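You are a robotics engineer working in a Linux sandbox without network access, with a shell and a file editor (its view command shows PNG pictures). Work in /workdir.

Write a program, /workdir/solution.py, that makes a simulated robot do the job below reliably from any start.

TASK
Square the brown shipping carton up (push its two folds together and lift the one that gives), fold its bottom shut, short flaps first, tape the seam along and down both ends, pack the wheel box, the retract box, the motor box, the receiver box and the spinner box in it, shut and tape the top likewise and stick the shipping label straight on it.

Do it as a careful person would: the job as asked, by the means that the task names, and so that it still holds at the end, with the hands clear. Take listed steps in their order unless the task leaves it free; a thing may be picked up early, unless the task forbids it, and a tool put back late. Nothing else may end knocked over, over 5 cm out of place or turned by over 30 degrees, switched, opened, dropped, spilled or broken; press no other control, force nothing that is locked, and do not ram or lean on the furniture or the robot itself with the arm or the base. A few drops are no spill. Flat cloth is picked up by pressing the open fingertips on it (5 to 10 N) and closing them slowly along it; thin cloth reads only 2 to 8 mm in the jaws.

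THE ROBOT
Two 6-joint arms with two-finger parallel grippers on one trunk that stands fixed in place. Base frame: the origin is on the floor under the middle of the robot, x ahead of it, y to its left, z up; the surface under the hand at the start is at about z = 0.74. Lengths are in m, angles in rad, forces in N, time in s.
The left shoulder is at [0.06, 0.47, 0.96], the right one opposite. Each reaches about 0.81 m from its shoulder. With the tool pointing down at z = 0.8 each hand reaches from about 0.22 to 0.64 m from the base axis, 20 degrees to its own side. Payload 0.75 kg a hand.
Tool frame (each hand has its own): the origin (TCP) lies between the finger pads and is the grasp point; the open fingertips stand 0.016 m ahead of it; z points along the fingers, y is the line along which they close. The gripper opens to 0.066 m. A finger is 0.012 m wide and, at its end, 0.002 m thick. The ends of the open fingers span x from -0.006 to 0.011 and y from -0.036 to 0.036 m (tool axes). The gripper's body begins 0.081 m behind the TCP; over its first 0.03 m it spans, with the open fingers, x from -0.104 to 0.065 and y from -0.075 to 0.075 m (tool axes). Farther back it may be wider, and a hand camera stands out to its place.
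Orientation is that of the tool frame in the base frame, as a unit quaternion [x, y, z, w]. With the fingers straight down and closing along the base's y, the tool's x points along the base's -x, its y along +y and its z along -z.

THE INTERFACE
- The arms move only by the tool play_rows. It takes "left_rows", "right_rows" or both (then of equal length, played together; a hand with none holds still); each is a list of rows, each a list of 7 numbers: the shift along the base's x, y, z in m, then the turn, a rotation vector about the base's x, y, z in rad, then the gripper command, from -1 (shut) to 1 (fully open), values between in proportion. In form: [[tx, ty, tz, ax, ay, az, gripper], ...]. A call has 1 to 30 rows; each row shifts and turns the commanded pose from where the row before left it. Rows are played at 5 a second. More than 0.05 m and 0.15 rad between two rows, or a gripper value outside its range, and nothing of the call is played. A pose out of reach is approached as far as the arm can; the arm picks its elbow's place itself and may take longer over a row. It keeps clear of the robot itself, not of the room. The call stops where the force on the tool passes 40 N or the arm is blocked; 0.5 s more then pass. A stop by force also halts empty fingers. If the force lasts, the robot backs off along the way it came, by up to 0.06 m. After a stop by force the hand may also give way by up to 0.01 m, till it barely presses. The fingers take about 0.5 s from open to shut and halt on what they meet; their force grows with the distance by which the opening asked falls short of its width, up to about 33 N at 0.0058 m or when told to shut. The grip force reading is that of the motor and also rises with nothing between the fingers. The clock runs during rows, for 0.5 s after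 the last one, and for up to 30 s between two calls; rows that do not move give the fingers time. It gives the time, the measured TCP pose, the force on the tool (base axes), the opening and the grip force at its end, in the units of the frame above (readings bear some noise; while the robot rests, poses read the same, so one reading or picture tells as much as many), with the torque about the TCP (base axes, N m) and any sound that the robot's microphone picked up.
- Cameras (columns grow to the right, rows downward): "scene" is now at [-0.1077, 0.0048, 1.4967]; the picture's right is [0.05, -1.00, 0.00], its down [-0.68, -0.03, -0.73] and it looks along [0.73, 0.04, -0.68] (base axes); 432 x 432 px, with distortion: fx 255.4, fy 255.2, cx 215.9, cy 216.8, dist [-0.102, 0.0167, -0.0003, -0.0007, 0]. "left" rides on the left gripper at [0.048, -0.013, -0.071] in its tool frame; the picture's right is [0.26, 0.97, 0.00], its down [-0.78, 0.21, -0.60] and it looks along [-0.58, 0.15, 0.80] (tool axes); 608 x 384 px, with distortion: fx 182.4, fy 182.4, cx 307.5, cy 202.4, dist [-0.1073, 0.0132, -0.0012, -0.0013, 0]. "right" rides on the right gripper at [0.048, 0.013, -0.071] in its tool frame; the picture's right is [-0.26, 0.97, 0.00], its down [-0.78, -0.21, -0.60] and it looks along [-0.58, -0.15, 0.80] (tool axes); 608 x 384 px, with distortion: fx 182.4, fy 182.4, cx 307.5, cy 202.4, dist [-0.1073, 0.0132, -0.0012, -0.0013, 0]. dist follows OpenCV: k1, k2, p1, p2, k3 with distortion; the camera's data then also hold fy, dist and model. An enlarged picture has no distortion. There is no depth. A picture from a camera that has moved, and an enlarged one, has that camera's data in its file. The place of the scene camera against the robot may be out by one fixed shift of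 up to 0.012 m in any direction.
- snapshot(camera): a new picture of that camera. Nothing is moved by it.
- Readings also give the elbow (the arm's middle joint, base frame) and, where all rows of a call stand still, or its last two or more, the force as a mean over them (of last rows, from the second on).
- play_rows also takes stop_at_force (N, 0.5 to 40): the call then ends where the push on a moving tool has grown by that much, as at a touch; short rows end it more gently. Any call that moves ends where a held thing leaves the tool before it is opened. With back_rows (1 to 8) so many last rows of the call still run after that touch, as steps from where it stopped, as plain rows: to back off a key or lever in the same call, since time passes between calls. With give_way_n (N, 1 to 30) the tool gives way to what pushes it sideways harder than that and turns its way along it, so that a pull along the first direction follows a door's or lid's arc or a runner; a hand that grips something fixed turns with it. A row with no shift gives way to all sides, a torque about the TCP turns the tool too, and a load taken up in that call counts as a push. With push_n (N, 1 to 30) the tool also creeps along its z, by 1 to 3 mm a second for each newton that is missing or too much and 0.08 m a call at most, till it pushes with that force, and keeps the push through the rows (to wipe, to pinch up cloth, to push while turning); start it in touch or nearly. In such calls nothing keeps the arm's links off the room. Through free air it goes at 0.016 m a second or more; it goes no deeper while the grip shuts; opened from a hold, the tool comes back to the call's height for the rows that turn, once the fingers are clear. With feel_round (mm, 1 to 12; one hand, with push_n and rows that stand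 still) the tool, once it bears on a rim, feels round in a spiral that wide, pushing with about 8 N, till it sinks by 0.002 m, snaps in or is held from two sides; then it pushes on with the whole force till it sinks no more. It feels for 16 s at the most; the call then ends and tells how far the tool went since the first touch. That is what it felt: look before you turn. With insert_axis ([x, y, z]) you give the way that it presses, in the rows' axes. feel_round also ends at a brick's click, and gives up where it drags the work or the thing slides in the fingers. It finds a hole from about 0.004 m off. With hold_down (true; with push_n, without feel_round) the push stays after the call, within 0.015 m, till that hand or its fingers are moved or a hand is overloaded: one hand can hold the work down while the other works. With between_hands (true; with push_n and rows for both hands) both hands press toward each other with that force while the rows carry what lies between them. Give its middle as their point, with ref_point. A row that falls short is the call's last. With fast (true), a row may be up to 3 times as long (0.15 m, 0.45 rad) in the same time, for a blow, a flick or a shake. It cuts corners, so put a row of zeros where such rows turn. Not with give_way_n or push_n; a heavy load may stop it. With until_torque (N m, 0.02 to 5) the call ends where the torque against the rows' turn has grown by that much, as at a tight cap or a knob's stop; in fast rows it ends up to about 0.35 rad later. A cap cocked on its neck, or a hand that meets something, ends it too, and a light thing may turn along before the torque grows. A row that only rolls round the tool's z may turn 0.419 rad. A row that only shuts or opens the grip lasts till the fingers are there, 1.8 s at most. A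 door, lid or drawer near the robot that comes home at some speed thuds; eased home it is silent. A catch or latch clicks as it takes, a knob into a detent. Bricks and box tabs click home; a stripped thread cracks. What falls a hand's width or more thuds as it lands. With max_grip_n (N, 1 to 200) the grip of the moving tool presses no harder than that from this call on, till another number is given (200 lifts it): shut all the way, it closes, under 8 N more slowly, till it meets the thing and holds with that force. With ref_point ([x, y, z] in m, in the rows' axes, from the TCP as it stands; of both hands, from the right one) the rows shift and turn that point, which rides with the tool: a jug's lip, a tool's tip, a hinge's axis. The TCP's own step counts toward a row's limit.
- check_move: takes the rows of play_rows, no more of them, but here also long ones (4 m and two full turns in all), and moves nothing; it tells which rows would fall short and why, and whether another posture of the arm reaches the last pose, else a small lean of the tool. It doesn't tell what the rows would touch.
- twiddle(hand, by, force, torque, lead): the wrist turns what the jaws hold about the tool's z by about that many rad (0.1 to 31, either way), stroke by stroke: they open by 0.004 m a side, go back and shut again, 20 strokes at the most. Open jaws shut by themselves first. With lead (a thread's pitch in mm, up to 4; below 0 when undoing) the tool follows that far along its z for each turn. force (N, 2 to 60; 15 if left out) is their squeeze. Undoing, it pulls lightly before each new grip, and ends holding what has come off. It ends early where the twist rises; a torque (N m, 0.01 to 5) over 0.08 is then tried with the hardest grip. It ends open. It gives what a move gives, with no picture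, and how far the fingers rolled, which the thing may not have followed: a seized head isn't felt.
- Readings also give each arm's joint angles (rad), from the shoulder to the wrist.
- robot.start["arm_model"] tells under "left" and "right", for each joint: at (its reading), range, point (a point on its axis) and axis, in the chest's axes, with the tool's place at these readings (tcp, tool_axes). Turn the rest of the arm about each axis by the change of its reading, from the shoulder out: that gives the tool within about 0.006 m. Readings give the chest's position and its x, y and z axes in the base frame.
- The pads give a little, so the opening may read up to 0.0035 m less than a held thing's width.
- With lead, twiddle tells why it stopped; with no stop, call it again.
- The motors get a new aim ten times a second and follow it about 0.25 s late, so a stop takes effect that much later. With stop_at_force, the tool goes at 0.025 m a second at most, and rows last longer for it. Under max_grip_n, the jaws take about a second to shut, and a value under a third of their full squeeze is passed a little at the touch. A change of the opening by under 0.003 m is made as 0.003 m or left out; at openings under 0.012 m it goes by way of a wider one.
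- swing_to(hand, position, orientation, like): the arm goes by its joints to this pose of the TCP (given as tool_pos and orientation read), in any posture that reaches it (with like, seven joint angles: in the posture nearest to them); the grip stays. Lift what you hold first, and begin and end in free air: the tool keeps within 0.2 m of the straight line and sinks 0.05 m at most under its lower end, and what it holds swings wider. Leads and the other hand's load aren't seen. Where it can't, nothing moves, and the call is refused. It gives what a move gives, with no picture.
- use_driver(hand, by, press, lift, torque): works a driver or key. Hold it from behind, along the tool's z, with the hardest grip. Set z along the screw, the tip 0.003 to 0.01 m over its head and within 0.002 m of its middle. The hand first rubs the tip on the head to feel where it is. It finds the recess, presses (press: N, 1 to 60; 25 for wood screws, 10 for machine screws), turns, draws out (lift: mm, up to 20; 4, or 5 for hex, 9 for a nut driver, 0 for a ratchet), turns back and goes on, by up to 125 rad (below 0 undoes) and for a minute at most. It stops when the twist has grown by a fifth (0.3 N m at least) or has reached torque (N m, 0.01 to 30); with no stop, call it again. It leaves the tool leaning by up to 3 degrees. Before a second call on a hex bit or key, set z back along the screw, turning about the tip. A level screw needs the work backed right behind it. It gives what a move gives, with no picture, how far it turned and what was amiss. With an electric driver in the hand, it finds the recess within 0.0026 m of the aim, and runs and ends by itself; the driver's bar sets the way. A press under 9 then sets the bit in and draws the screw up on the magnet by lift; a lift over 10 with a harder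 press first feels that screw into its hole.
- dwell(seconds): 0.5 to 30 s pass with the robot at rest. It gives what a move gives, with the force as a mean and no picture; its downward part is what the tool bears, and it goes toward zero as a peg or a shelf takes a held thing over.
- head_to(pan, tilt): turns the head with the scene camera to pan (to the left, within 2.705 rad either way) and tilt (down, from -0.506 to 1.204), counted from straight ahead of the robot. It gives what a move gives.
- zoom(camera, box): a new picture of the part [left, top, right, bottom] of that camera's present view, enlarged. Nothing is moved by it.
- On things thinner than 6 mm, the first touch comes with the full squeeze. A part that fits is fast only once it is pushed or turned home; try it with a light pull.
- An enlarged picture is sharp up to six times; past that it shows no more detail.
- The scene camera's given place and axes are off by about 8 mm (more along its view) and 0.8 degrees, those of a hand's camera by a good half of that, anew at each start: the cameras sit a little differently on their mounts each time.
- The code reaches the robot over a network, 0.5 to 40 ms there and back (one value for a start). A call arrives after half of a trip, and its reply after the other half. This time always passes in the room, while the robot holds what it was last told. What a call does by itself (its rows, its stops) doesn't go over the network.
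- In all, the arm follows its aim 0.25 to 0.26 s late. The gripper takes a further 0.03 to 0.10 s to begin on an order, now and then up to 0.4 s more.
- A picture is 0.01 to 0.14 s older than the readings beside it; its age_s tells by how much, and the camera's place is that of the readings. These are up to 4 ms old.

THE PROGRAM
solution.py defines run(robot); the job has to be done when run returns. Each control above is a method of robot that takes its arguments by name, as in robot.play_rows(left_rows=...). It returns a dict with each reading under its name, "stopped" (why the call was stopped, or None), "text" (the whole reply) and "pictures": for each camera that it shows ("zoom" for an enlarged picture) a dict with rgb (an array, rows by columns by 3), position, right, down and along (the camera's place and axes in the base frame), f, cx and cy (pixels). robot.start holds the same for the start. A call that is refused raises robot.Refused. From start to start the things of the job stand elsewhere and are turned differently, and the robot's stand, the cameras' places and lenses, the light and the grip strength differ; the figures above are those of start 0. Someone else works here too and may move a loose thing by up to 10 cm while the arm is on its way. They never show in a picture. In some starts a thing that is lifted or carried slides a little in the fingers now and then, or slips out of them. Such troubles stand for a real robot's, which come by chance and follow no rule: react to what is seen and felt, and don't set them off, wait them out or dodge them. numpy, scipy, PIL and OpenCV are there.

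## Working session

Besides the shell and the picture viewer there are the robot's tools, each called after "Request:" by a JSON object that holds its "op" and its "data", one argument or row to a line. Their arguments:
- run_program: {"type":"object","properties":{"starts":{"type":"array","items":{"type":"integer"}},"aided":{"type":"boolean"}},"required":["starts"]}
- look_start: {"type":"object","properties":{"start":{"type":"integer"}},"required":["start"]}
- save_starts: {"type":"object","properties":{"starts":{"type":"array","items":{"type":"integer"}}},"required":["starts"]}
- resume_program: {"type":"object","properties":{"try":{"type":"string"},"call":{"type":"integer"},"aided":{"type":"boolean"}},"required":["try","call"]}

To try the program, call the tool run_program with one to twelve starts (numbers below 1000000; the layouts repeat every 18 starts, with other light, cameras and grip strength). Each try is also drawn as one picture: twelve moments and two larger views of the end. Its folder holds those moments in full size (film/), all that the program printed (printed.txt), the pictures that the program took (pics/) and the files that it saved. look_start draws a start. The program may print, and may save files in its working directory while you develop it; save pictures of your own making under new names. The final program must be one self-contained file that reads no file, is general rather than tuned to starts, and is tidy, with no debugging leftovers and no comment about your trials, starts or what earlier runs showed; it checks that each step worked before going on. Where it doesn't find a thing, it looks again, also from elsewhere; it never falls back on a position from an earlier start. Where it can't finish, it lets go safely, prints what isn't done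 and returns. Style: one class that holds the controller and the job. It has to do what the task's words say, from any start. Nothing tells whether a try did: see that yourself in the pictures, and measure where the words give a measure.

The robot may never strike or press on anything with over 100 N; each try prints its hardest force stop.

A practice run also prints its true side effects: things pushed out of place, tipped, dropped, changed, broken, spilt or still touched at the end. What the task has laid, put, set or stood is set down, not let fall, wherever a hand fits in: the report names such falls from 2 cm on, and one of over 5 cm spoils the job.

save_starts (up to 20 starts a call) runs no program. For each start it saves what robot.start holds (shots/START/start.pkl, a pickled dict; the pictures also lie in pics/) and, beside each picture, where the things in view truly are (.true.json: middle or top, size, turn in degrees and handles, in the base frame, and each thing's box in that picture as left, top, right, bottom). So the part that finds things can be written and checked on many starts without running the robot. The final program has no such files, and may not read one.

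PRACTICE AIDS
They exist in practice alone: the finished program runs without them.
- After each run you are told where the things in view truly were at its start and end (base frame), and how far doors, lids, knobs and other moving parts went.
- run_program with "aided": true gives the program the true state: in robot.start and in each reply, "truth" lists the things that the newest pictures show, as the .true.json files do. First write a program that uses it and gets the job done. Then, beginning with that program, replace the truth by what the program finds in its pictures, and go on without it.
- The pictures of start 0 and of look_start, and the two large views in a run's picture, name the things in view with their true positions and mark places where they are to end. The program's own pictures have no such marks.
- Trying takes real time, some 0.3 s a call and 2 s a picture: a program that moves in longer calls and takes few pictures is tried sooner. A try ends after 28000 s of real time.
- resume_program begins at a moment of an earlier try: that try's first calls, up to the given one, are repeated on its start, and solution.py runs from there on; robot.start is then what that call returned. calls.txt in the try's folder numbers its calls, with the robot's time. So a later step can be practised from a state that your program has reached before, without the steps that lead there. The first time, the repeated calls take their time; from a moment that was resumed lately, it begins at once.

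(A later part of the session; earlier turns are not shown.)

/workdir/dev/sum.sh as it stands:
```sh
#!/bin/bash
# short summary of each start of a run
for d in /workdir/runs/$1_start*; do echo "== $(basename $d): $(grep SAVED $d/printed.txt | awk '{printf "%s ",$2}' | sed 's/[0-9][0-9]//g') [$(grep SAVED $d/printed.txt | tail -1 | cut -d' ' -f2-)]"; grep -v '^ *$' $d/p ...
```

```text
truly, parts that move: brown shipping carton left bottom flap turns from 90 (shut) to 0 (open) degrees: 0 at the start, 0 to 171 on the way, 89.7 at the end; brown shipping carton front bottom flap turns from 90 (shut) to 0 (open) degrees: 0 at the start, -3.5 to 90.4 on the way, 90 at the end; brown shipping carton left wall turns from 90 (shut) to 0 (open) degrees: 2 at the start, 2 to 106.6 on the way, 91.9 at the end; brown shipping carton back bottom flap turns from 90 (shut) to 0 (open) degrees: 0 at the start, -23.6 to 90.5 on the way, 90 at the end; brown shipping carton back wall turns from 90 (shut) to 0 (open) degrees: 178 at the start, 73.4 to 178 on the way, 88.1 at the end; brown shipping carton left top flap turns from 90 (shut) to 0 (open) degrees: 0 at the start, -1 to 93.2 on the way, 89.7 at the end; brown shipping carton front top flap turns from 90 (shut) to 0 (open) degrees: 0 at the start, -42.5 to 90.3 on the way, 89.9 at the end; brown shipping carton back top flap turns from 90 (shut) to 0 (open) degrees: 0 at the start, -40.5 to 90.3 on the way, 89.9 at the end

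start 42: the program ran to its end; ended at 279 s after 225 calls; force stops 0; side effects: spares carton back bottom is still touched; tape gun is still touched; picture: runs/091_start42/film.png
truly, at the start (base frame, m): wheel box middle [0.589, -0.242, 0.755], turned -129.0 degrees; brown shipping carton inside top [0.369, 0.106, 0.828], turned -84.0 degrees; retract box middle [0.623, -0.387, 0.756], turned 65.0 degrees; motor box middle [0.46, -0.237, 0.76], turned -91.0 degrees; receiver box middle [0.512, -0.357, 0.752], turned 18.0 degrees; spinner box middle [0.34, -0.327, 0.761], turned 68.0 degrees; shipping label middle [0.43, 0.477, 0.815], turned -94.0 degrees; brown shipping carton left bottom flap middle [0.32, 0.137, 0.749], turned to 0.0 degrees (shut 90.0, open 0.0); brown shipping carton front bottom flap middle [0.32, 0.101, 0.742], turned to 0.0 degrees (shut 90.0, open 0.0); brown shipping carton left wall middle [0.41, 0.146, 0.749], turned to 2.0 degrees (shut 90.0, open 0.0); brown shipping carton back bottom flap middle [0.338, -0.068, 0.752], turned to 0.0 degrees (shut 90.0, open 0.0); brown shipping carton back wall middle [0.431, -0.058, 0.752], turned to 178.0 degrees (shut 90.0, open 0.0); brown shipping carton left top flap middle [0.499, 0.155, 0.749], turned to 0.0 degrees (shut 90.0, open 0.0); brown shipping carton back top flap middle [0.524, -0.048, 0.752], turned to 0.0 degrees (shut 90.0, open 0.0); brown shipping carton front top flap middle [0.507, 0.121, 0.742], turned to 0.0 degrees (shut 90.0, open 0.0); red tape gun middle [0.433, 0.332, 0.769], turned 0.0 degrees
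truly, at the end (base frame, m): brown shipping carton middle [0.307, 0.126, 0.876], turned -140.0 degrees; wheel box middle [0.589, -0.242, 0.755], turned -128.0 degrees; brown shipping carton inside top [0.363, 0.059, 0.921], turned -140.0 degrees; retract box middle [0.623, -0.387, 0.756], turned 65.0 degrees; motor box middle [0.445, -0.241, 0.76], turned -80.0 degrees; receiver box middle [0.512, -0.357, 0.752], turned 18.0 degrees; spinner box middle [0.34, -0.327, 0.761], turned 68.0 degrees; shipping label middle [0.43, 0.477, 0.815], turned -94.0 degrees; brown shipping carton back bottom flap middle [0.393, 0.028, 0.927], turned to 90.3 degrees (shut 90.0, open 0.0); brown shipping carton back wall middle [0.421, -0.006, 0.876], turned to 88.9 degrees (shut 90.0, open 0.0); red tape gun middle [0.549, 0.206, 1.04], turned -140.0 degrees; brown shipping carton right bottom flap middle [0.303, 0.011, 0.923], turned to 90.1 degrees (shut 90.0, open 0.0); brown shipping carton front bottom flap middle [0.335, 0.093, 0.927], turned to 90.3 degrees (shut 90.0, open 0.0); brown shipping carton left bottom flap middle [0.425, 0.11, 0.923], turned to 90.3 degrees (shut 90.0, open 0.0); brown shipping carton right wall middle [0.27, -0.017, 0.876], turned to 91.1 degrees (shut 90.0, open 0.0); brown shipping carton back top flap middle [0.421, -0.006, 0.783], turned to 0.0 degrees (shut 90.0, open 0.0)
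truly, parts that move: brown shipping carton left bottom flap turns from 90 (shut) to 0 (open) degrees: 0 at the start, 0 to 170.6 on the way, 90.3 at the end; brown shipping carton front bottom flap turns from 90 (shut) to 0 (open) degrees: 0 at the start, -3.3 to 90.3 on the way, 90.3 at the end; brown shipping carton left wall turns from 90 (shut) to 0 (open) degrees: 2 at the start, 2 to 108.6 on the way, 91.1 at the end; brown shipping carton back bottom flap turns from 90 (shut) to 0 (open) degrees: 0 at the start, -17.8 to 90.3 on the way, 90.3 at the end; brown shipping carton back wall turns from 90 (shut) to 0 (open) degrees: 178 at the start, 71.4 to 178 on the way, 88.9 at the end; brown shipping carton left top flap turns from 90 (shut) to 0 (open) degrees: 0 at the start, -1.2 to 0 on the way, -1.1 at the end; brown shipping carton back top flap turns from 90 (shut) to 0 (open) degrees: 0 at the start, -0.8 to 3.5 on the way, 0 at the end; brown shipping carton front top flap turns from 90 (shut) to 0 (open) degrees: 0 at the start, 0 to 1.8 on the way, 0.6 at the end

start 43: the program ran to its end; ended at 94 s after 104 calls; force stops 0; side effects: none; picture: runs/091_start43/film.png
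truly, at the start (base frame, m): wheel box middle [0.61, -0.226, 0.755], turned 37.0 degrees; brown shipping carton inside top [0.412, 0.118, 0.828], turned -99.0 degrees; retract box middle [0.491, -0.27, 0.756], turned -21.0 degrees; motor box middle [0.35, -0.372, 0.76], turned -75.0 degrees; receiver box middle [0.386, -0.247, 0.752], turned -58.0 degrees; spinner box middle [0.459, -0.361, 0.761], turned -88.0 degrees; shipping label middle [0.536, 0.469, 0.815], turned -88.0 degrees; brown shipping carton left bottom flap middle [0.372, 0.159, 0.749], turned to 0.0 degrees (shut 90.0, open 0.0); brown shipping carton front bottom flap middle [0.363, 0.125, 0.742], turned to 0.0 degrees (shut 90.0, open 0.0); brown shipping carton left wall middle [0.461, 0.146, 0.749], turned to 2.0 degrees (shut 90.0, open 0.0); red tape gun middle [0.425, 0.32, 0.769], turned 0.0 degrees; brown shipping carton left top flap middle [0.55, 0.132, 0.749], turned to 0.0 degrees (shut 90.0, open 0.0); brown shipping carton front top flap middle [0.548, 0.097, 0.742], turned to 0.0 degrees (shut 90.0, open 0.0); brown shipping carton back wall middle [0.43, -0.057, 0.752], turned to 178.0 degrees (shut 90.0, open 0.0); brown shipping carton right bottom flap middle [0.336, -0.078, 0.745], turned to -0.0 degrees (shut 90.0, open 0.0); brown shipping carton back bottom flap middle [0.337, -0.043, 0.752], turned to 0.0 degrees (shut 90.0, open 0.0)
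truly, at the end (base frame, m): brown shipping carton middle [0.478, 0.111, 0.742], turned -94.0 degrees; wheel box middle [0.618, -0.241, 0.755], turned 23.0 degrees; brown shipping carton inside top [0.434, 0.114, 0.828], turned -94.0 degrees; retract box middle [0.49, -0.274, 0.756], turned -17.0 degrees; motor box middle [0.35, -0.372, 0.76], turned -75.0 degrees; receiver box middle [0.388, -0.272, 0.752], turned -69.0 degrees; spinner box middle [0.459, -0.361, 0.761], turned -88.0 degrees; shipping label middle [0.536, 0.469, 0.815], turned -88.0 degrees; brown shipping carton left wall middle [0.481, 0.146, 0.749], turned to 2.0 degrees (shut 90.0, open 0.0); brown shipping carton back wall middle [0.466, -0.058, 0.752], turned to 178.0 degrees (shut 90.0, open 0.0); brown shipping carton left bottom flap middle [0.391, 0.153, 0.749], turned to 0.0 degrees (shut 90.0, open 0.0); brown shipping carton front bottom flap middle [0.385, 0.118, 0.742], turned to 0.1 degrees (shut 90.0, open 0.0); brown shipping carton right bottom flap middle [0.373, -0.087, 0.745], turned to 0.0 degrees (shut 90.0, open 0.0); brown shipping carton left top flap middle [0.57, 0.139, 0.749], turned to 0.0 degrees (shut 90.0, open 0.0); brown shipping carton back top flap middle [0.559, -0.065, 0.752], turned to 0.0 degrees (shut 90.0, open 0.0); brown shipping carton back bottom flap middle [0.372, -0.051, 0.752], turned to 0.0 degrees (shut 90.0, open 0.0)
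truly, parts that move: brown shipping carton left bottom flap turns from 90 (shut) to 0 (open) degrees: 0 at the start, 0 to 0 on the way, 0 at the end; brown shipping carton front bottom flap turns from 90 (shut) to 0 (open) degrees: 0 at the start, 0 to 0.1 on the way, 0.1 at the end; brown shipping carton left wall turns from 90 (shut) to 0 (open) degrees: 2 at the start, 2 to 2 on the way, 2 at the end; brown shipping carton left top flap turns from 90 (shut) to 0 (open) degrees: 0 at the start, 0 to 0 on the way, 0 at the end; brown shipping carton front top flap turns from 90 (shut) to 0 (open) degrees: 0 at the start, 0 to 0.1 on the way, 0.1 at the end; brown shipping carton back wall turns from 90 (shut) to 0 (open) degrees: 178 at the start, 178 to 178 on the way, 178 at the end; brown shipping carton right bottom flap turns from 90 (shut) to 0 (open) degrees: -0 at the start, -0 to -0 on the way, 0 at the end; brown shipping carton back bottom flap turns from 90 (shut) to 0 (open) degrees: 0 at the start, 0 to 0 on the way, 0 at the end

start 44: the program ran to its end; ended at 827 s after 676 calls; force stops 0; side effects: none; picture: runs/091_start44/film.png
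truly, at the start (base frame, m): wheel box middle [0.393, -0.329, 0.755], turned 15.0 degrees; brown shipping carton inside top [0.389, 0.078, 0.828], turned -99.0 degrees; retract box middle [0.613, -0.299, 0.756], turned 174.0 degrees; motor box middle [0.297, -0.268, 0.76], turned -97.0 degrees; receiver box middle [0.302, -0.389, 0.752], turned 87.0 degrees; spinner box middle [0.411, -0.425, 0.761], turned 113.0 degrees; shipping label middle [0.503, 0.481, 0.815], turned -91.0 degrees; brown shipping carton left bottom flap middle [0.35, 0.12, 0.749], turned to 0.0 degrees (shut 90.0, open 0.0); brown shipping carton front bottom flap middle [0.341, 0.086, 0.742], turned to 0.0 degrees (shut 90.0, open 0.0); brown shipping carton left wall middle [0.439, 0.106, 0.749], turned to 2.0 degrees (shut 90.0, open 0.0); brown shipping carton back wall middle [0.408, -0.096, 0.752], turned to 178.0 degrees (shut 90.0, open 0.0); brown shipping carton back bottom flap middle [0.315, -0.082, 0.752], turned to 0.0 degrees (shut 90.0, open 0.0); brown shipping carton back top flap middle [0.501, -0.11, 0.752], turned to 0.0 degrees (shut 90.0, open 0.0); brown shipping carton left top flap middle [0.528, 0.093, 0.749], turned to 0.0 degrees (shut 90.0, open 0.0); brown shipping carton front top flap middle [0.526, 0.058, 0.742], turned to 0.0 degrees (shut 90.0, open 0.0); red tape gun middle [0.424, 0.325, 0.769], turned 0.0 degrees
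truly, at the end (base frame, m): brown shipping carton middle [0.423, -0.012, 0.792], turned -140.0 degrees; shipping label middle [0.337, 0.084, 0.845], turned -50.0 degrees; red tape gun middle [0.427, 0.323, 0.769], turned 2.0 degrees; brown shipping carton back top flap middle [0.343, 0.091, 0.843], turned to 89.7 degrees (shut 90.0, open 0.0); brown shipping carton left top flap middle [0.428, 0.108, 0.839], turned to 89.7 degrees (shut 90.0, open 0.0); label feeder middle [0.529, 0.481, 0.777], turned -91.0 degrees; brown shipping carton back wall middle [0.315, 0.124, 0.792], turned to 88.1 degrees (shut 90.0, open 0.0); brown shipping carton left wall middle [0.462, 0.135, 0.792], turned to 91.9 degrees (shut 90.0, open 0.0); brown shipping carton front top flap middle [0.395, 0.021, 0.843], turned to 90.0 degrees (shut 90.0, open 0.0); brown shipping carton left bottom flap middle [0.428, 0.108, 0.745], turned to 89.7 degrees (shut 90.0, open 0.0); brown shipping carton right top flap middle [0.31, 0.004, 0.839], turned to 90.5 degrees (shut 90.0, open 0.0)
truly, parts that move: brown shipping carton left bottom flap turns from 90 (shut) to 0 (open) degrees: 0 at the start, 0 to 171.1 on the way, 89.7 at the end; brown shipping carton front bottom flap turns from 90 (shut) to 0 (open) degrees: 0 at the start, -3.3 to 90.4 on the way, 90 at the end; brown shipping carton left wall turns from 90 (shut) to 0 (open) degrees: 2 at the start, 2 to 102.6 on the way, 91.9 at the end; brown shipping carton back wall turns from 90 (shut) to 0 (open) degrees: 178 at the start, 77.4 to 178 on the way, 88.1 at the end; brown shipping carton back bottom flap turns from 90 (shut) to 0 (open) degrees: 0 at the start, -19.5 to 90.4 on the way, 90 at the end; brown shipping carton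 back top flap turns from 90 (shut) to 0 (open) degrees: 0 at the start, -39 to 90.3 on the way, 89.7 at the end; brown shipping carton left top flap turns from 90 (shut) to 0 (open) degrees: 0 at the start, -1.6 to 93.4 on the way, 89.7 at the end; brown shipping carton front top flap turns from 90 (shut) to 0 (open) degrees: 0 at the start, -36.4 to 90.3 on the way, 90 at the end

start 45: the program ran to its end; ended at 469 s after 374 calls; force stops 0; side effects: none; picture: runs/091_start45/film.png
truly, at the start (base frame, m): wheel box middle [0.627, -0.282, 0.755], turned -55.0 degrees; brown shipping carton inside top [0.411, 0.108, 0.828], turned -86.0 degrees; retract box middle [0.666, -0.116, 0.756], turned -48.0 degrees; motor box middle [0.301, -0.37, 0.76], turned -104.0 degrees; receiver box middle [0.489, -0.289, 0.752], turned 13.0 degrees; spinner box middle [0.393, -0.283, 0.761], turned -124.0 degrees; shipping label middle [0.439, 0.478, 0.815], turned -97.0 degrees; brown shipping carton left bottom flap middle [0.363, 0.14, 0.749], turned to 0.0 degrees (shut 90.0, open 0.0); brown shipping carton front bottom flap middle [0.362, 0.105, 0.742], turned to 0.0 degrees (shut 90.0, open 0.0); brown shipping carton left wall middle [0.453, 0.147, 0.749], turned to 2.0 degrees (shut 90.0, open 0.0); brown shipping carton back bottom flap middle [0.374, -0.065, 0.752], turned to 0.0 degrees (shut 90.0, open 0.0); brown shipping carton left top flap middle [0.543, 0.153, 0.749], turned to 0.0 degrees (shut 90.0, open 0.0); brown shipping carton front top flap middle [0.549, 0.119, 0.742], turned to 0.0 degrees (shut 90.0, open 0.0); red tape gun middle [0.478, 0.315, 0.769], turned 0.0 degrees; brown shipping carton back wall middle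 [0.468, -0.058, 0.752], turned to 178.0 degrees (shut 90.0, open 0.0); brown shipping carton right bottom flap middle [0.381, -0.099, 0.745], turned to -0.0 degrees (shut 90.0, open 0.0)
truly, at the end (base frame, m): brown shipping carton middle [0.422, -0.008, 0.793], turned -139.0 degrees; wheel box middle [0.422, 0.107, 0.762], turned 41.0 degrees; brown shipping carton inside top [0.365, 0.058, 0.748], turned -139.0 degrees; retract box middle [0.672, -0.117, 0.756], turned -49.0 degrees; motor box middle [0.301, -0.37, 0.76], turned -104.0 degrees; receiver box middle [0.489, -0.289, 0.752], turned 13.0 degrees; spinner box middle [0.393, -0.283, 0.761], turned -124.0 degrees; shipping label middle [0.439, 0.478, 0.815], turned -97.0 degrees; brown shipping carton front top flap middle [0.43, -0.018, 0.885], turned to -17.4 degrees (shut 90.0, open 0.0); brown shipping carton right top flap middle [0.276, -0.019, 0.883], turned to 0.7 degrees (shut 90.0, open 0.0); brown shipping carton back top flap middle [0.306, 0.136, 0.885], turned to -15.1 degrees (shut 90.0, open 0.0); brown shipping carton right wall middle [0.275, -0.019, 0.793], turned to 92.1 degrees (shut 90.0, open 0.0); brown shipping carton front bottom flap middle [0.394, 0.025, 0.742], turned to 89.8 degrees (shut 90.0, open 0.0); brown shipping carton left top flap middle [0.461, 0.14, 0.883], turned to -1.0 degrees (shut 90.0, open 0.0); brown shipping carton right bottom flap middle [0.309, 0.007, 0.746], turned to 89.7 degrees (shut 90.0, open 0.0); label feeder middle [0.465, 0.475, 0.777], turned -97.0 degrees
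truly, parts that move: brown shipping carton left bottom flap turns from 90 (shut) to 0 (open) degrees: 0 at the start, -0.7 to 171.2 on the way, 89.7 at the end; brown shipping carton front bottom flap turns from 90 (shut) to 0 (open) degrees: 0 at the start, -3.4 to 90.3 on the way, 89.8 at the end; brown shipping carton left wall turns from 90 (shut) to 0 (open) degrees: 2 at the start, 2 to 98.6 on the way, 92.1 at the end; brown shipping carton back bottom flap turns from 90 (shut) to 0 (open) degrees: 0 at the start, -21.9 to 90.3 on the way, 90 at the end; brown shipping carton left top flap turns from 90 (shut) to 0 (open) degrees: 0 at the start, -1.2 to 0 on the way, -1 at the end; brown shipping carton front top flap turns from 90 (shut) to 0 (open) degrees: 0 at the start, -40.9 to 2.7 on the way, -17.4 at the end; brown shipping carton back wall turns from 90 (shut) to 0 (open) degrees: 178 at the start, 81.4 to 178 on the way, 87.9 at the end; brown shipping carton right bottom flap turns from 90 (shut) to 0 (open) degrees: -0 at the start, -0.4 to 166.2 on the way, 89.7 at the end

start 46: the program ran to its end; ended at 312 s after 255 calls; force stops 1, the hardest at 40 N; side effects: spares carton back bottom is still touched; tape gun is still touched; picture: runs/091_start46/film.png
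truly, at the start (base frame, m): wheel box middle [0.459, -0.241, 0.755], turned -152.0 degrees; brown shipping carton inside top [0.345, 0.084, 0.828], turned -70.0 degrees; retract box middle [0.593, -0.281, 0.756], turned 11.0 degrees; motor box middle [0.327, -0.24, 0.76], turned 173.0 degrees; receiver box middle [0.338, -0.396, 0.752], turned -19.0 degrees; spinner box middle [0.662, -0.094, 0.761], turned -34.0 degrees; shipping label middle [0.492, 0.468, 0.815], turned -87.0 degrees; brown shipping carton left wall middle [0.374, 0.133, 0.749], turned to 2.0 degrees (shut 90.0, open 0.0); brown shipping carton left bottom flap middle [0.29, 0.101, 0.749], turned to 0.0 degrees (shut 90.0, open 0.0); brown shipping carton front bottom flap middle [0.299, 0.067, 0.742], turned to 0.0 degrees (shut 90.0, open 0.0); brown shipping carton left top flap middle [0.459, 0.164, 0.749], turned to 0.0 degrees (shut 90.0, open 0.0); brown shipping carton front top flap middle [0.475, 0.132, 0.742], turned to 0.0 degrees (shut 90.0, open 0.0); red tape gun middle [0.43, 0.32, 0.769], turned -1.0 degrees; brown shipping carton back wall middle [0.446, -0.059, 0.752], turned to 178.0 degrees (shut 90.0, open 0.0); brown shipping carton back bottom flap middle [0.358, -0.092, 0.752], turned to 0.0 degrees (shut 90.0, open 0.0); brown shipping carton back top flap middle [0.534, -0.027, 0.752], turned to 0.0 degrees (shut 90.0, open 0.0)
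truly, at the end (base frame, m): brown shipping carton middle [0.305, 0.13, 0.876], turned -139.0 degrees; wheel box middle [0.427, -0.238, 0.755], turned -152.0 degrees; brown shipping carton inside top [0.362, 0.065, 0.921], turned -139.0 degrees; retract box middle [0.593, -0.281, 0.756], turned 11.0 degrees; motor box middle [0.32, -0.251, 0.76], turned 172.0 degrees; receiver box middle [0.338, -0.396, 0.752], turned -19.0 degrees; spinner box middle [0.662, -0.094, 0.761], turned -34.0 degrees; shipping label middle [0.492, 0.468, 0.815], turned -87.0 degrees; brown shipping carton back bottom flap middle [0.395, 0.036, 0.927], turned to 90.3 degrees (shut 90.0, open 0.0); brown shipping carton back wall middle [0.424, 0.003, 0.876], turned to 87.9 degrees (shut 90.0, open 0.0); red tape gun middle [0.57, 0.236, 0.952], turned -142.0 degrees; brown shipping carton right bottom flap middle [0.304, 0.016, 0.923], turned to 90.0 degrees (shut 90.0, open 0.0); brown shipping carton front bottom flap middle [0.333, 0.097, 0.927], turned to 89.8 degrees (shut 90.0, open 0.0); brown shipping carton left bottom flap middle [0.424, 0.117, 0.923], turned to 90.8 degrees (shut 90.0, open 0.0); brown shipping carton right wall middle [0.272, -0.013, 0.876], turned to 92.1 degrees (shut 90.0, open 0.0); brown shipping carton back top flap middle [0.424, 0.003, 0.783], turned to -1.1 degrees (shut 90.0, open 0.0)
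truly, parts that move: brown shipping carton left wall turns from 90 (shut) to 0 (open) degrees: 2 at the start, 2 to 103.4 on the way, 92.1 at the end; brown shipping carton left bottom flap turns from 90 (shut) to 0 (open) degrees: 0 at the start, -0.1 to 170.9 on the way, 90.8 at the end; brown shipping carton front bottom flap turns from 90 (shut) to 0 (open) degrees: 0 at the start, -3.4 to 90.3 on the way, 89.8 at the end; brown shipping carton left top flap turns from 90 (shut) to 0 (open) degrees: 0 at the start, -0.6 to 0 on the way, -0.6 at the end; brown shipping carton front top flap turns from 90 (shut) to 0 (open) degrees: 0 at the start, -0.1 to 2.2 on the way, -0.1 at the end; brown shipping carton back wall turns from 90 (shut) to 0 (open) degrees: 178 at the start, 76.6 to 178 on the way, 87.9 at the end; brown shipping carton back bottom flap turns from 90 (shut) to 0 (open) degrees: 0 at the start, -13.2 to 90.3 on the way, 90.3 at the end; brown shipping carton back top flap turns from 90 (shut) to 0 (open) degrees: 0 at the start, -1.1 to 2.2 on the way, -1.1 at the end

start 47: the program ran to its end; ended at 539 s after 446 calls; force stops 0; side effects: none; picture: runs/091_start47/film.png
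truly, at the start (base frame, m): wheel box middle [0.591, -0.394, 0.755], turned -79.0 degrees; brown shipping carton inside top [0.339, 0.076, 0.828], turned -71.0 degrees; retract box middle [0.521, -0.284, 0.756], turned 130.0 degrees; motor box middle [0.343, -0.268, 0.76], turned -19.0 degrees; receiver box middle [0.699, -0.137, 0.752], turned -152.0 degrees; spinner box middle [0.681, -0.251, 0.761], turned 161.0 degrees; shipping label middle [0.564, 0.481, 0.815], turned -92.0 degrees; brown shipping carton left wall middle [0.369, 0.124, 0.749], turned to 2.0 degrees (shut 90.0, open 0.0); brown shipping carton left bottom flap middle [0.285, 0.094, 0.749], turned to 0.0 degrees (shut 90.0, open 0.0); brown shipping carton front bottom flap middle [0.293, 0.06, 0.742], turned to 0.0 degrees (shut 90.0, open 0.0); brown shipping carton left top flap middle [0.454, 0.154, 0.749], turned to 0.0 degrees (shut 90.0, open 0.0); brown shipping carton front top flap middle [0.47, 0.122, 0.742], turned to 0.0 degrees (shut 90.0, open 0.0); brown shipping carton back wall middle [0.438, -0.069, 0.752], turned to 178.0 degrees (shut 90.0, open 0.0); brown shipping carton back bottom flap middle [0.349, -0.101, 0.752], turned to 0.0 degrees (shut 90.0, open 0.0); brown shipping carton back top flap middle [0.526, -0.038, 0.752], turned to 0.0 degrees (shut 90.0, open 0.0); brown shipping carton right wall middle [0.449, -0.103, 0.745], turned to 2.0 degrees (shut 90.0, open 0.0)
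truly, at the end (base frame, m): brown shipping carton middle [0.417, -0.006, 0.792], turned -139.0 degrees; wheel box middle [0.417, 0.108, 0.762], turned 41.0 degrees; brown shipping carton inside top [0.36, 0.059, 0.748], turned -139.0 degrees; retract box middle [0.417, 0.109, 0.793], turned -138.0 degrees; motor box middle [0.355, 0.055, 0.766], turned 42.0 degrees; receiver box middle [0.706, -0.079, 0.752], turned -142.0 degrees; spinner box middle [0.681, -0.251, 0.761], turned 161.0 degrees; shipping label middle [0.564, 0.481, 0.815], turned -92.0 degrees; brown shipping carton back top flap middle [0.299, 0.138, 0.884], turned to -16.8 degrees (shut 90.0, open 0.0); brown shipping carton left top flap middle [0.455, 0.143, 0.882], turned to -1.1 degrees (shut 90.0, open 0.0); brown shipping carton back wall middle [0.308, 0.129, 0.792], turned to 87.9 degrees (shut 90.0, open 0.0); red tape gun middle [0.522, 0.319, 0.769], turned 7.0 degrees; brown shipping carton left wall middle [0.454, 0.142, 0.792], turned to 92.1 degrees (shut 90.0, open 0.0); brown shipping carton right top flap middle [0.271, -0.019, 0.882], turned to 0.4 degrees (shut 90.0, open 0.0); label feeder middle [0.59, 0.48, 0.777], turned -92.0 degrees; brown shipping carton front top flap middle [0.426, -0.016, 0.884], turned to -17.8 degrees (shut 90.0, open 0.0)
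truly, parts that move: brown shipping carton left wall turns from 90 (shut) to 0 (open) degrees: 2 at the start, 2 to 102.2 on the way, 92.1 at the end; brown shipping carton left bottom flap turns from 90 (shut) to 0 (open) degrees: 0 at the start, -0.7 to 171.5 on the way, 89.8 at the end; brown shipping carton front bottom flap turns from 90 (shut) to 0 (open) degrees: 0 at the start, -3.2 to 90.3 on the way, 90.1 at the end; brown shipping carton left top flap turns from 90 (shut) to 0 (open) degrees: 0 at the start, -1.4 to 0 on the way, -1.1 at the end; brown shipping carton front top flap turns from 90 (shut) to 0 (open) degrees: 0 at the start, -41.7 to 2.8 on the way, -17.8 at the end; brown shipping carton back wall turns from 90 (shut) to 0 (open) degrees: 178 at the start, 77.8 to 178 on the way, 87.9 at the end; brown shipping carton back bottom flap turns from 90 (shut) to 0 (open) degrees: 0 at the start, -19.7 to 90.3 on the way, 90 at the end; brown shipping carton back top flap turns from 90 (shut) to 0 (open) degrees: 0 at the start, -40 to 3.7 on the way, -16.8 at the end
```

```bash
cd /workdir; bash dev/sum.sh 091
```

```text
== 091_start36: calibrate slide pop stand twist start fold carry crease hold tape roll carry flare stow stow stow stow stow fold hold tape hold tape stick  [25stick 797 t 976]
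  <651> heard: snap, rip
  <728> heard: snap, rip
[796] end label s,w,z 2,44,-3 yaw 0 tilt 1 ft [0.845, 0.847] age 0 e -1,-1,4 F 6,-2,2
ALL DONE
== 091_start37: calibrate slide pop slide pop slide pop  [07pop 135 t 127]
    raise RuntimeError(failure)
RuntimeError: the carton does not open
== 091_start38: calibrate slide pop stand stand stand  [06stand 140 t 150]
  <128> right hand OOR: row 17 (row 17: the arm is stretched; short by 0.007 m and 0.017 rad)
  <129> right hand OOR: row 1 (row 1: the arm is stretched; short by 0.014 m and 0.017 rad)
  <132> right hand OOR: row 2 (row 2: the arm is stretched; short by 0.017 m and 0.0 rad)
    raise RuntimeError(failure)
RuntimeError: the carton does not stand
== 091_start39: calibrate slide pop stand stand  [05stand 120 t 131]
  <102> right hand OOR: row 1 (row 1: the arm would meet the robot's body; short by 0.007 m and 0.017 rad)
  <103> right hand OOR: row 1 (row 1: the arm would meet the robot's body; short by 0.005 m and 0.035 rad)
  <104> right hand OOR: row 1 (row 1: the arm would meet the robot's body; short by 0.007 m and 0.052 rad)
    raise RuntimeError(f'the {hand} hand cannot reach {pose[0].round(3)}')
RuntimeError: the left hand cannot reach [0.482 0.117 1.051]
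== 091_start40: calibrate slide pop stand twist start fold carry crease hold tape roll carry flare  [14flare 312 t 395]
  <248> stopped in row 1 (left hand): the force on the tool passed its limit at 50 N (the readings are from after the stop)
  <334> right hand OOR: row 1 (row 1: the arm can't take that pose from this posture; short by 0.007 m and 0.017 rad)
  <335> right hand OOR: row 1 (row 1: the arm can't take that pose from this posture; short by 0.023 m and 0.0 rad)
    raise RuntimeError(f'the {hand} hand cannot reach {pose[0].round(3)}')
RuntimeError: the right hand cannot reach [0.314 0.172 0.979]
== 091_start41: calibrate pop stand twist start fold carry crease hold tape roll carry flare stow stow stow stow stow fold hold tape stick  [22stick 679 t 826]
  <616> heard: snap, rip
[678] end label s,w,z -1,43,-4 yaw -0 tilt 0 ft [0.845, 0.845] age 0 e -2,1,4 F 5,-2,1
ALL DONE
== 091_start42: calibrate slide pop stand twist start fold carry crease hold  [10hold 184 t 218]
    raise RuntimeError(f'the {hand} hand cannot reach {pose[0].round(3)}')
RuntimeError: the left hand cannot reach [0.602 0.25  1.069]
== 091_start43: calibrate slide pop slide slide slide  [06slide 104 t 94]
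    raise RuntimeError(failure)
RuntimeError: the flat carton does not slide
== 091_start44: calibrate slide pop stand twist start fold carry crease hold tape roll carry flare stow stow stow stow stow fold hold tape stick  [23stick 676 t 827]
  <612> heard: snap, rip
[675] end label s,w,z -7,45,-4 yaw -1 tilt 0 ft [0.845, 0.846] age 0 e -1,-1,8 F 6,-2,2
ALL DONE
== 091_start45: calibrate slide pop stand twist start fold carry crease hold tape roll carry flare stow  [15stow 366 t 464]
    raise RuntimeError(f'the {name} box is not found')
RuntimeError: the retract box is not found
== 091_start46: calibrate slide pop pop stand twist start fold carry crease hold  [11hold 207 t 243]
  <255> heard: rip / stopped in row 4 (left hand): the force on the tool passed its limit at 40 N (the readings are from after the stop)
    raise RuntimeError(f'a move was cut short ({reply["stopped"]})')
RuntimeError: a move was cut short (stopped in row 4 (left hand): the force on the tool passed its limit at 40 N (the readings are from after the stop
== 091_start47: calibrate slide pop stand twist start fold carry carry crease hold tape roll carry flare stow stow stow  [18stow 434 t 525]
    raise RuntimeError(f'the {hand} hand cannot reach {pose[0].round(3)}')
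RuntimeError: the right hand cannot reach [ 0.69  -0.086  0.852]
```

```bash
cd /workdir; cat dev/sh.sh; for s in 37 43 38 39; do echo == $s; grep -v '^ *$' runs/091_start$s/printed.txt | grep -v '^  File\|^    self\|^    raise' | cut -c1-140 | tail -n +3 | head -24; done
```

```text
#!/bin/bash
for r in "$@"; do echo "== $r"; grep -v '^ *$' /workdir/runs/$r/printed.txt | grep -v "${SKIP:-see1}" | grep -v '^ *[~^]*$\|^  File\|^    [a-z]\|^Traceback' | cut -c1-${W:-170} | sed 's/ tau.*err/ err/; s/<[0-9]* play_rows> heard://' | awk '/^  +(rip|snap|thud|click)/{printf "%s =>",$0; next}{print}' | tr -s ' '; done
== 37
calib 0.92 345,-31,98,2 | 6,4,-4,-10,-14,-42 | -1,1,2,-13,-2,-50 | -5,-2,6,-8,1,1  in 287,48,828 yaw 99
SAVED 01calibrate 33 t 26
   [39] f7 see1 q0.94 345,-31,98,2 u 0,0,-0,0: fbf=0 in 287,48,828 yaw 99
   [46] f8 see1 q0.94 470,13,88,2 u 0,0,0,-0: fbf=0 in 428,101,828 yaw 89
SAVED 02slide 46 t 46
   [48] f9 see1 q0.93 471,13,89,2 u 0,0,0,-0: fbf=0 in 428,101,828 yaw 89
   [67] f10 see3 q0.92 471,-21,94,1 u 0,0,0,-0: true 470,-19,747 yaw 95
SAVED 03pop 67 t 67
   [73] f12 see1 q0.93 469,-22,94,1 u 0,0,0,-0: fbf=0 in 418,62,828 yaw 95
   [82] f13 see1 q0.93 470,20,85,1 u 0,0,0,-0: fbf=0 in 432,111,828 yaw 86
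SAVED 04slide 82 t 79
   [84] f14 see1 q0.91 471,20,85,1 u 0,0,0,-0: fbf=0 in 432,111,828 yaw 86
   [101] f15 see3 q0.88 473,34,82,1 u 0,0,-0,-0: fbf=0 in 438,127,828 yaw 83
SAVED 05pop 101 t 98
   [107] f17 see1 q0.94 472,34,82,1 u 0,0,-0,-0: fbf=0 in 438,127,828 yaw 83
   [116] f18 see1 q0.92 468,1,95,1 u 0,0,-0,-0: fbf=0 in 415,84,828 yaw 96
SAVED 06slide 116 t 110
   [118] f19 see1 q0.94 469,1,95,1 u 0,0,-0,-0: fbf=0 in 415,84,828 yaw 96
   [135] f20 see3 q0.93 469,-14,98,1 u 0,0,-0,-0: true 468,-12,747 yaw 99
SAVED 07pop 135 t 127
top,s.seal,s.stick_label][first:last]: step()
                                                                                                                               ~~~~^^
    ~~~~~~~~~~~^^^^^^^^^^^^^^^^^^^^^^^^^^^^^^^^^^^^^^^^^^^^^^^^^^^^^^^^^^^^^^^^^
RuntimeError: the carton does not open
== 43
calib 0.97 443,23,81,2 | -3,-3,3,26,-9,68 | 3,2,-1,-28,1,-11 | 22,0,0,1,-5,-7  in 412,118,828 yaw 81
SAVED 01calibrate 33 t 27
   [39] f7 see1 q0.93 442,23,81,2 u 0,0,0,-0: fbf=0 in 412,118,828 yaw 81
   [46] f8 see1 q0.94 474,4,91,2 u 0,0,0,-0: fbf=0 in 428,92,828 yaw 92
SAVED 02slide 46 t 44
   [48] f9 see1 q0.95 475,5,92,2 u 0,0,0,-0: fbf=0 in 428,92,828 yaw 92
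   [67] f10 see3 q0.91 473,-24,97,2 u 0,0,0,-0: true 473,-21,747 yaw 97
SAVED 03pop 67 t 64
   [73] f12 see1 q0.94 472,-24,96,2 u 0,0,0,-0: fbf=0 in 419,59,828 yaw 97
   [82] f13 see1 q0.99 469,24,85,2 u 0,0,0,-0: fbf=0 in 432,117,828 yaw 86
SAVED 04slide 82 t 76
   [84] f14 see1 q0.94 469,25,86,2 u 0,0,0,-0: fbf=0 in 432,117,828 yaw 86
   [93] f15 see1 q0.93 469,-5,95,2 u 0,0,0,-0: fbf=0 in 418,80,828 yaw 95
SAVED 05slide 93 t 85
   [95] f16 see1 q0.96 469,-5,94,2 u 0,0,0,-0: in 418,80,828 yaw 95
   [104] f17 see1 q0.94 470,22,85,2 u 0,0,0,-0: fbf=0 in 434,114,828 yaw 86
SAVED 06slide 104 t 94
^^^^^^^^^^^^^^^^^^^^^^^^^^^^^^^^^^^^^^^^^
    action()
    ~~~~~~^^
    ~~~~~~~~~~~^^^^^^^^^^^^^^^^^^^^^^^^^^^^^^^^^^^^^^^^^^^^^^^^^^^^^^^^^^^^^^^^^^^^^^^^^^^^^^^^^^^^^^^^^^^^^^^^^^
RuntimeError: the flat carton does not slide
== 38
calib 0.95 480,-31,83,2 | 1,-5,5,6,-12,-21 | -16,-6,2,35,16,-13 | 2,-2,0,-4,3,-13  in 445,59,828 yaw 83
SAVED 01calibrate 33 t 26
   [39] f7 see1 q0.97 479,-31,83,2 u 0,0,0,-0: fbf=0 in 445,59,828 yaw 83
   [46] f8 see1 q0.99 407,16,89,2 u 0,0,0,-0: fbf=0 in 363,103,828 yaw 89
SAVED 02slide 46 t 44
   [48] f9 see1 q0.94 407,16,89,2 u 0,0,0,-0: fbf=0 in 363,103,828 yaw 89
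   [74] f10 see3 q0.95 425,-86,89,27 u 0,0,0,-0: in 380,-8,828 yaw 89
SAVED 03pop 74 t 78
   [76] f11 see1 q0.97 426,-86,89,27 u 0,0,0,-0: fbf=0 lw=27 true 424,-84,782 yaw 89
  <77 play_rows> right hand OOR: row 5 (row 5: the arm would meet the robot's body; short by 0.004 m and 0.0 rad)
  <78 play_rows> right hand OOR: row 1 (row 1: the arm would meet the robot's body; short by 0.005 m and 0.017 rad)
  <79 play_rows> right hand OOR: row 1 (row 1: the arm would meet the robot's body; short by 0.005 m and 0.017 rad)
  <80 play_rows> right hand OOR: row 1 (row 1: the arm would meet the robot's body; short by 0.005 m and 0.035 rad)
   [96] f14 see3 q0.90 317,-2,90,1 u 0,0,0,-0: kbf=-10 lw=2 true 312,1,747 yaw 89
SAVED 04stand 96 t 103
  <97 play_rows> right hand OOR: row 18 (row 18: the arm would meet the robot's body; short by 0.016 m and 0.035 rad)
   [98] f15 see1 q0.98 317,-1,90,1 u 0,0,0,-0: kbf=-10 fbf=1 lw=2 true 312,1,747 yaw 89
  <99 play_rows> right hand OOR: row 1 (row 1: the arm would meet the robot's body; short by 0.017 m and 0.0 rad)
  <100 play_rows> right hand OOR: row 1 (row 1: the arm would meet the robot's body; short by 0.026 m and 0.087 rad)
  <101 play_rows> right hand OOR: row 1 (row 1: the arm would meet the robot's body; short by 0.032 m and 0.087 rad)
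  <102 play_rows> right hand OOR: row 1 (row 1: the arm would meet the robot's body; short by 0.027 m and 0.052 rad)
  <104 play_rows> right hand OOR: row 1 (row 1: the arm would meet the robot's body; short by 0.011 m and 0.0 rad)
  <106 play_rows> right hand OOR: row 17 (row 17: the arm is stretched; short by 0.007 m and 0.017 rad)
  <107 play_rows> right hand OOR: row 1 (row 1: the arm is stretched; short by 0.014 m and 0.017 rad)
== 39
calib 0.95 472,8,77,2 | -2,5,-7,8,-21,-14 | -34,-9,1,83,6,-38 | 3,-8,20,5,9,-1  in 442,102,828 yaw 77
SAVED 01calibrate 33 t 27
   [39] f7 see1 q0.94 471,8,76,2 u 0,0,0,-0: fbf=0 in 442,102,828 yaw 77
   [48] f8 see1 q0.94 406,11,90,2 u 0,0,0,-0: fbf=0 in 356,97,828 yaw 90
SAVED 02slide 48 t 46
   [50] f9 see1 q0.98 406,12,90,2 u 0,0,0,-0: fbf=0 in 356,97,828 yaw 90
   [76] f10 see3 q0.92 425,-89,91,28 u 0,0,0,-0: in 374,-13,828 yaw 91
SAVED 03pop 76 t 81
   [78] f11 see1 q0.99 426,-89,91,28 u 0,0,0,-0: fbf=0 lw=27 true 420,-88,782 yaw 91
  <79 play_rows> right hand OOR: row 5 (row 5: the arm would meet the robot's body; short by 0.004 m and 0.0 rad)
  <80 play_rows> right hand OOR: row 1 (row 1: the arm would meet the robot's body; short by 0.006 m and 0.017 rad)
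  <81 play_rows> right hand OOR: row 1 (row 1: the arm would meet the robot's body; short by 0.005 m and 0.017 rad)
  <82 play_rows> right hand OOR: row 1 (row 1: the arm would meet the robot's body; short by 0.005 m and 0.017 rad)
  <83 play_rows> right hand OOR: row 1 (row 1: the arm would meet the robot's body; short by 0.004 m and 0.017 rad)
  <84 play_rows> right hand OOR: row 1 (row 1: the arm would meet the robot's body; short by 0.011 m and 0.0 rad)
   [98] f14 see3 q0.94 425,-89,91,28 u 0,0,0,-0: in 374,-13,828 yaw 91
SAVED 04stand 98 t 105
   [100] f15 see1 q1.00 426,-89,91,28 u 0,0,0,-0: fbf=0 lw=27 true 420,-88,782 yaw 91
  <101 play_rows> right hand OOR: row 5 (row 5: the arm would meet the robot's body; short by 0.012 m and 0.0 rad)
  <102 play_rows> right hand OOR: row 1 (row 1: the arm would meet the robot's body; short by 0.007 m and 0.017 rad)
  <103 play_rows> right hand OOR: row 1 (row 1: the arm would meet the robot's body; short by 0.005 m and 0.035 rad)
  <104 play_rows> right hand OOR: row 1 (row 1: the arm would meet the robot's body; short by 0.007 m and 0.052 rad)
   [120] f18 see3 q0.78 458,8,80,21 u -4,2,1,0: kbf=-5 fbf=0 lw=20 true 452,7,876 yaw 81
SAVED 05stand 120 t 131
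```

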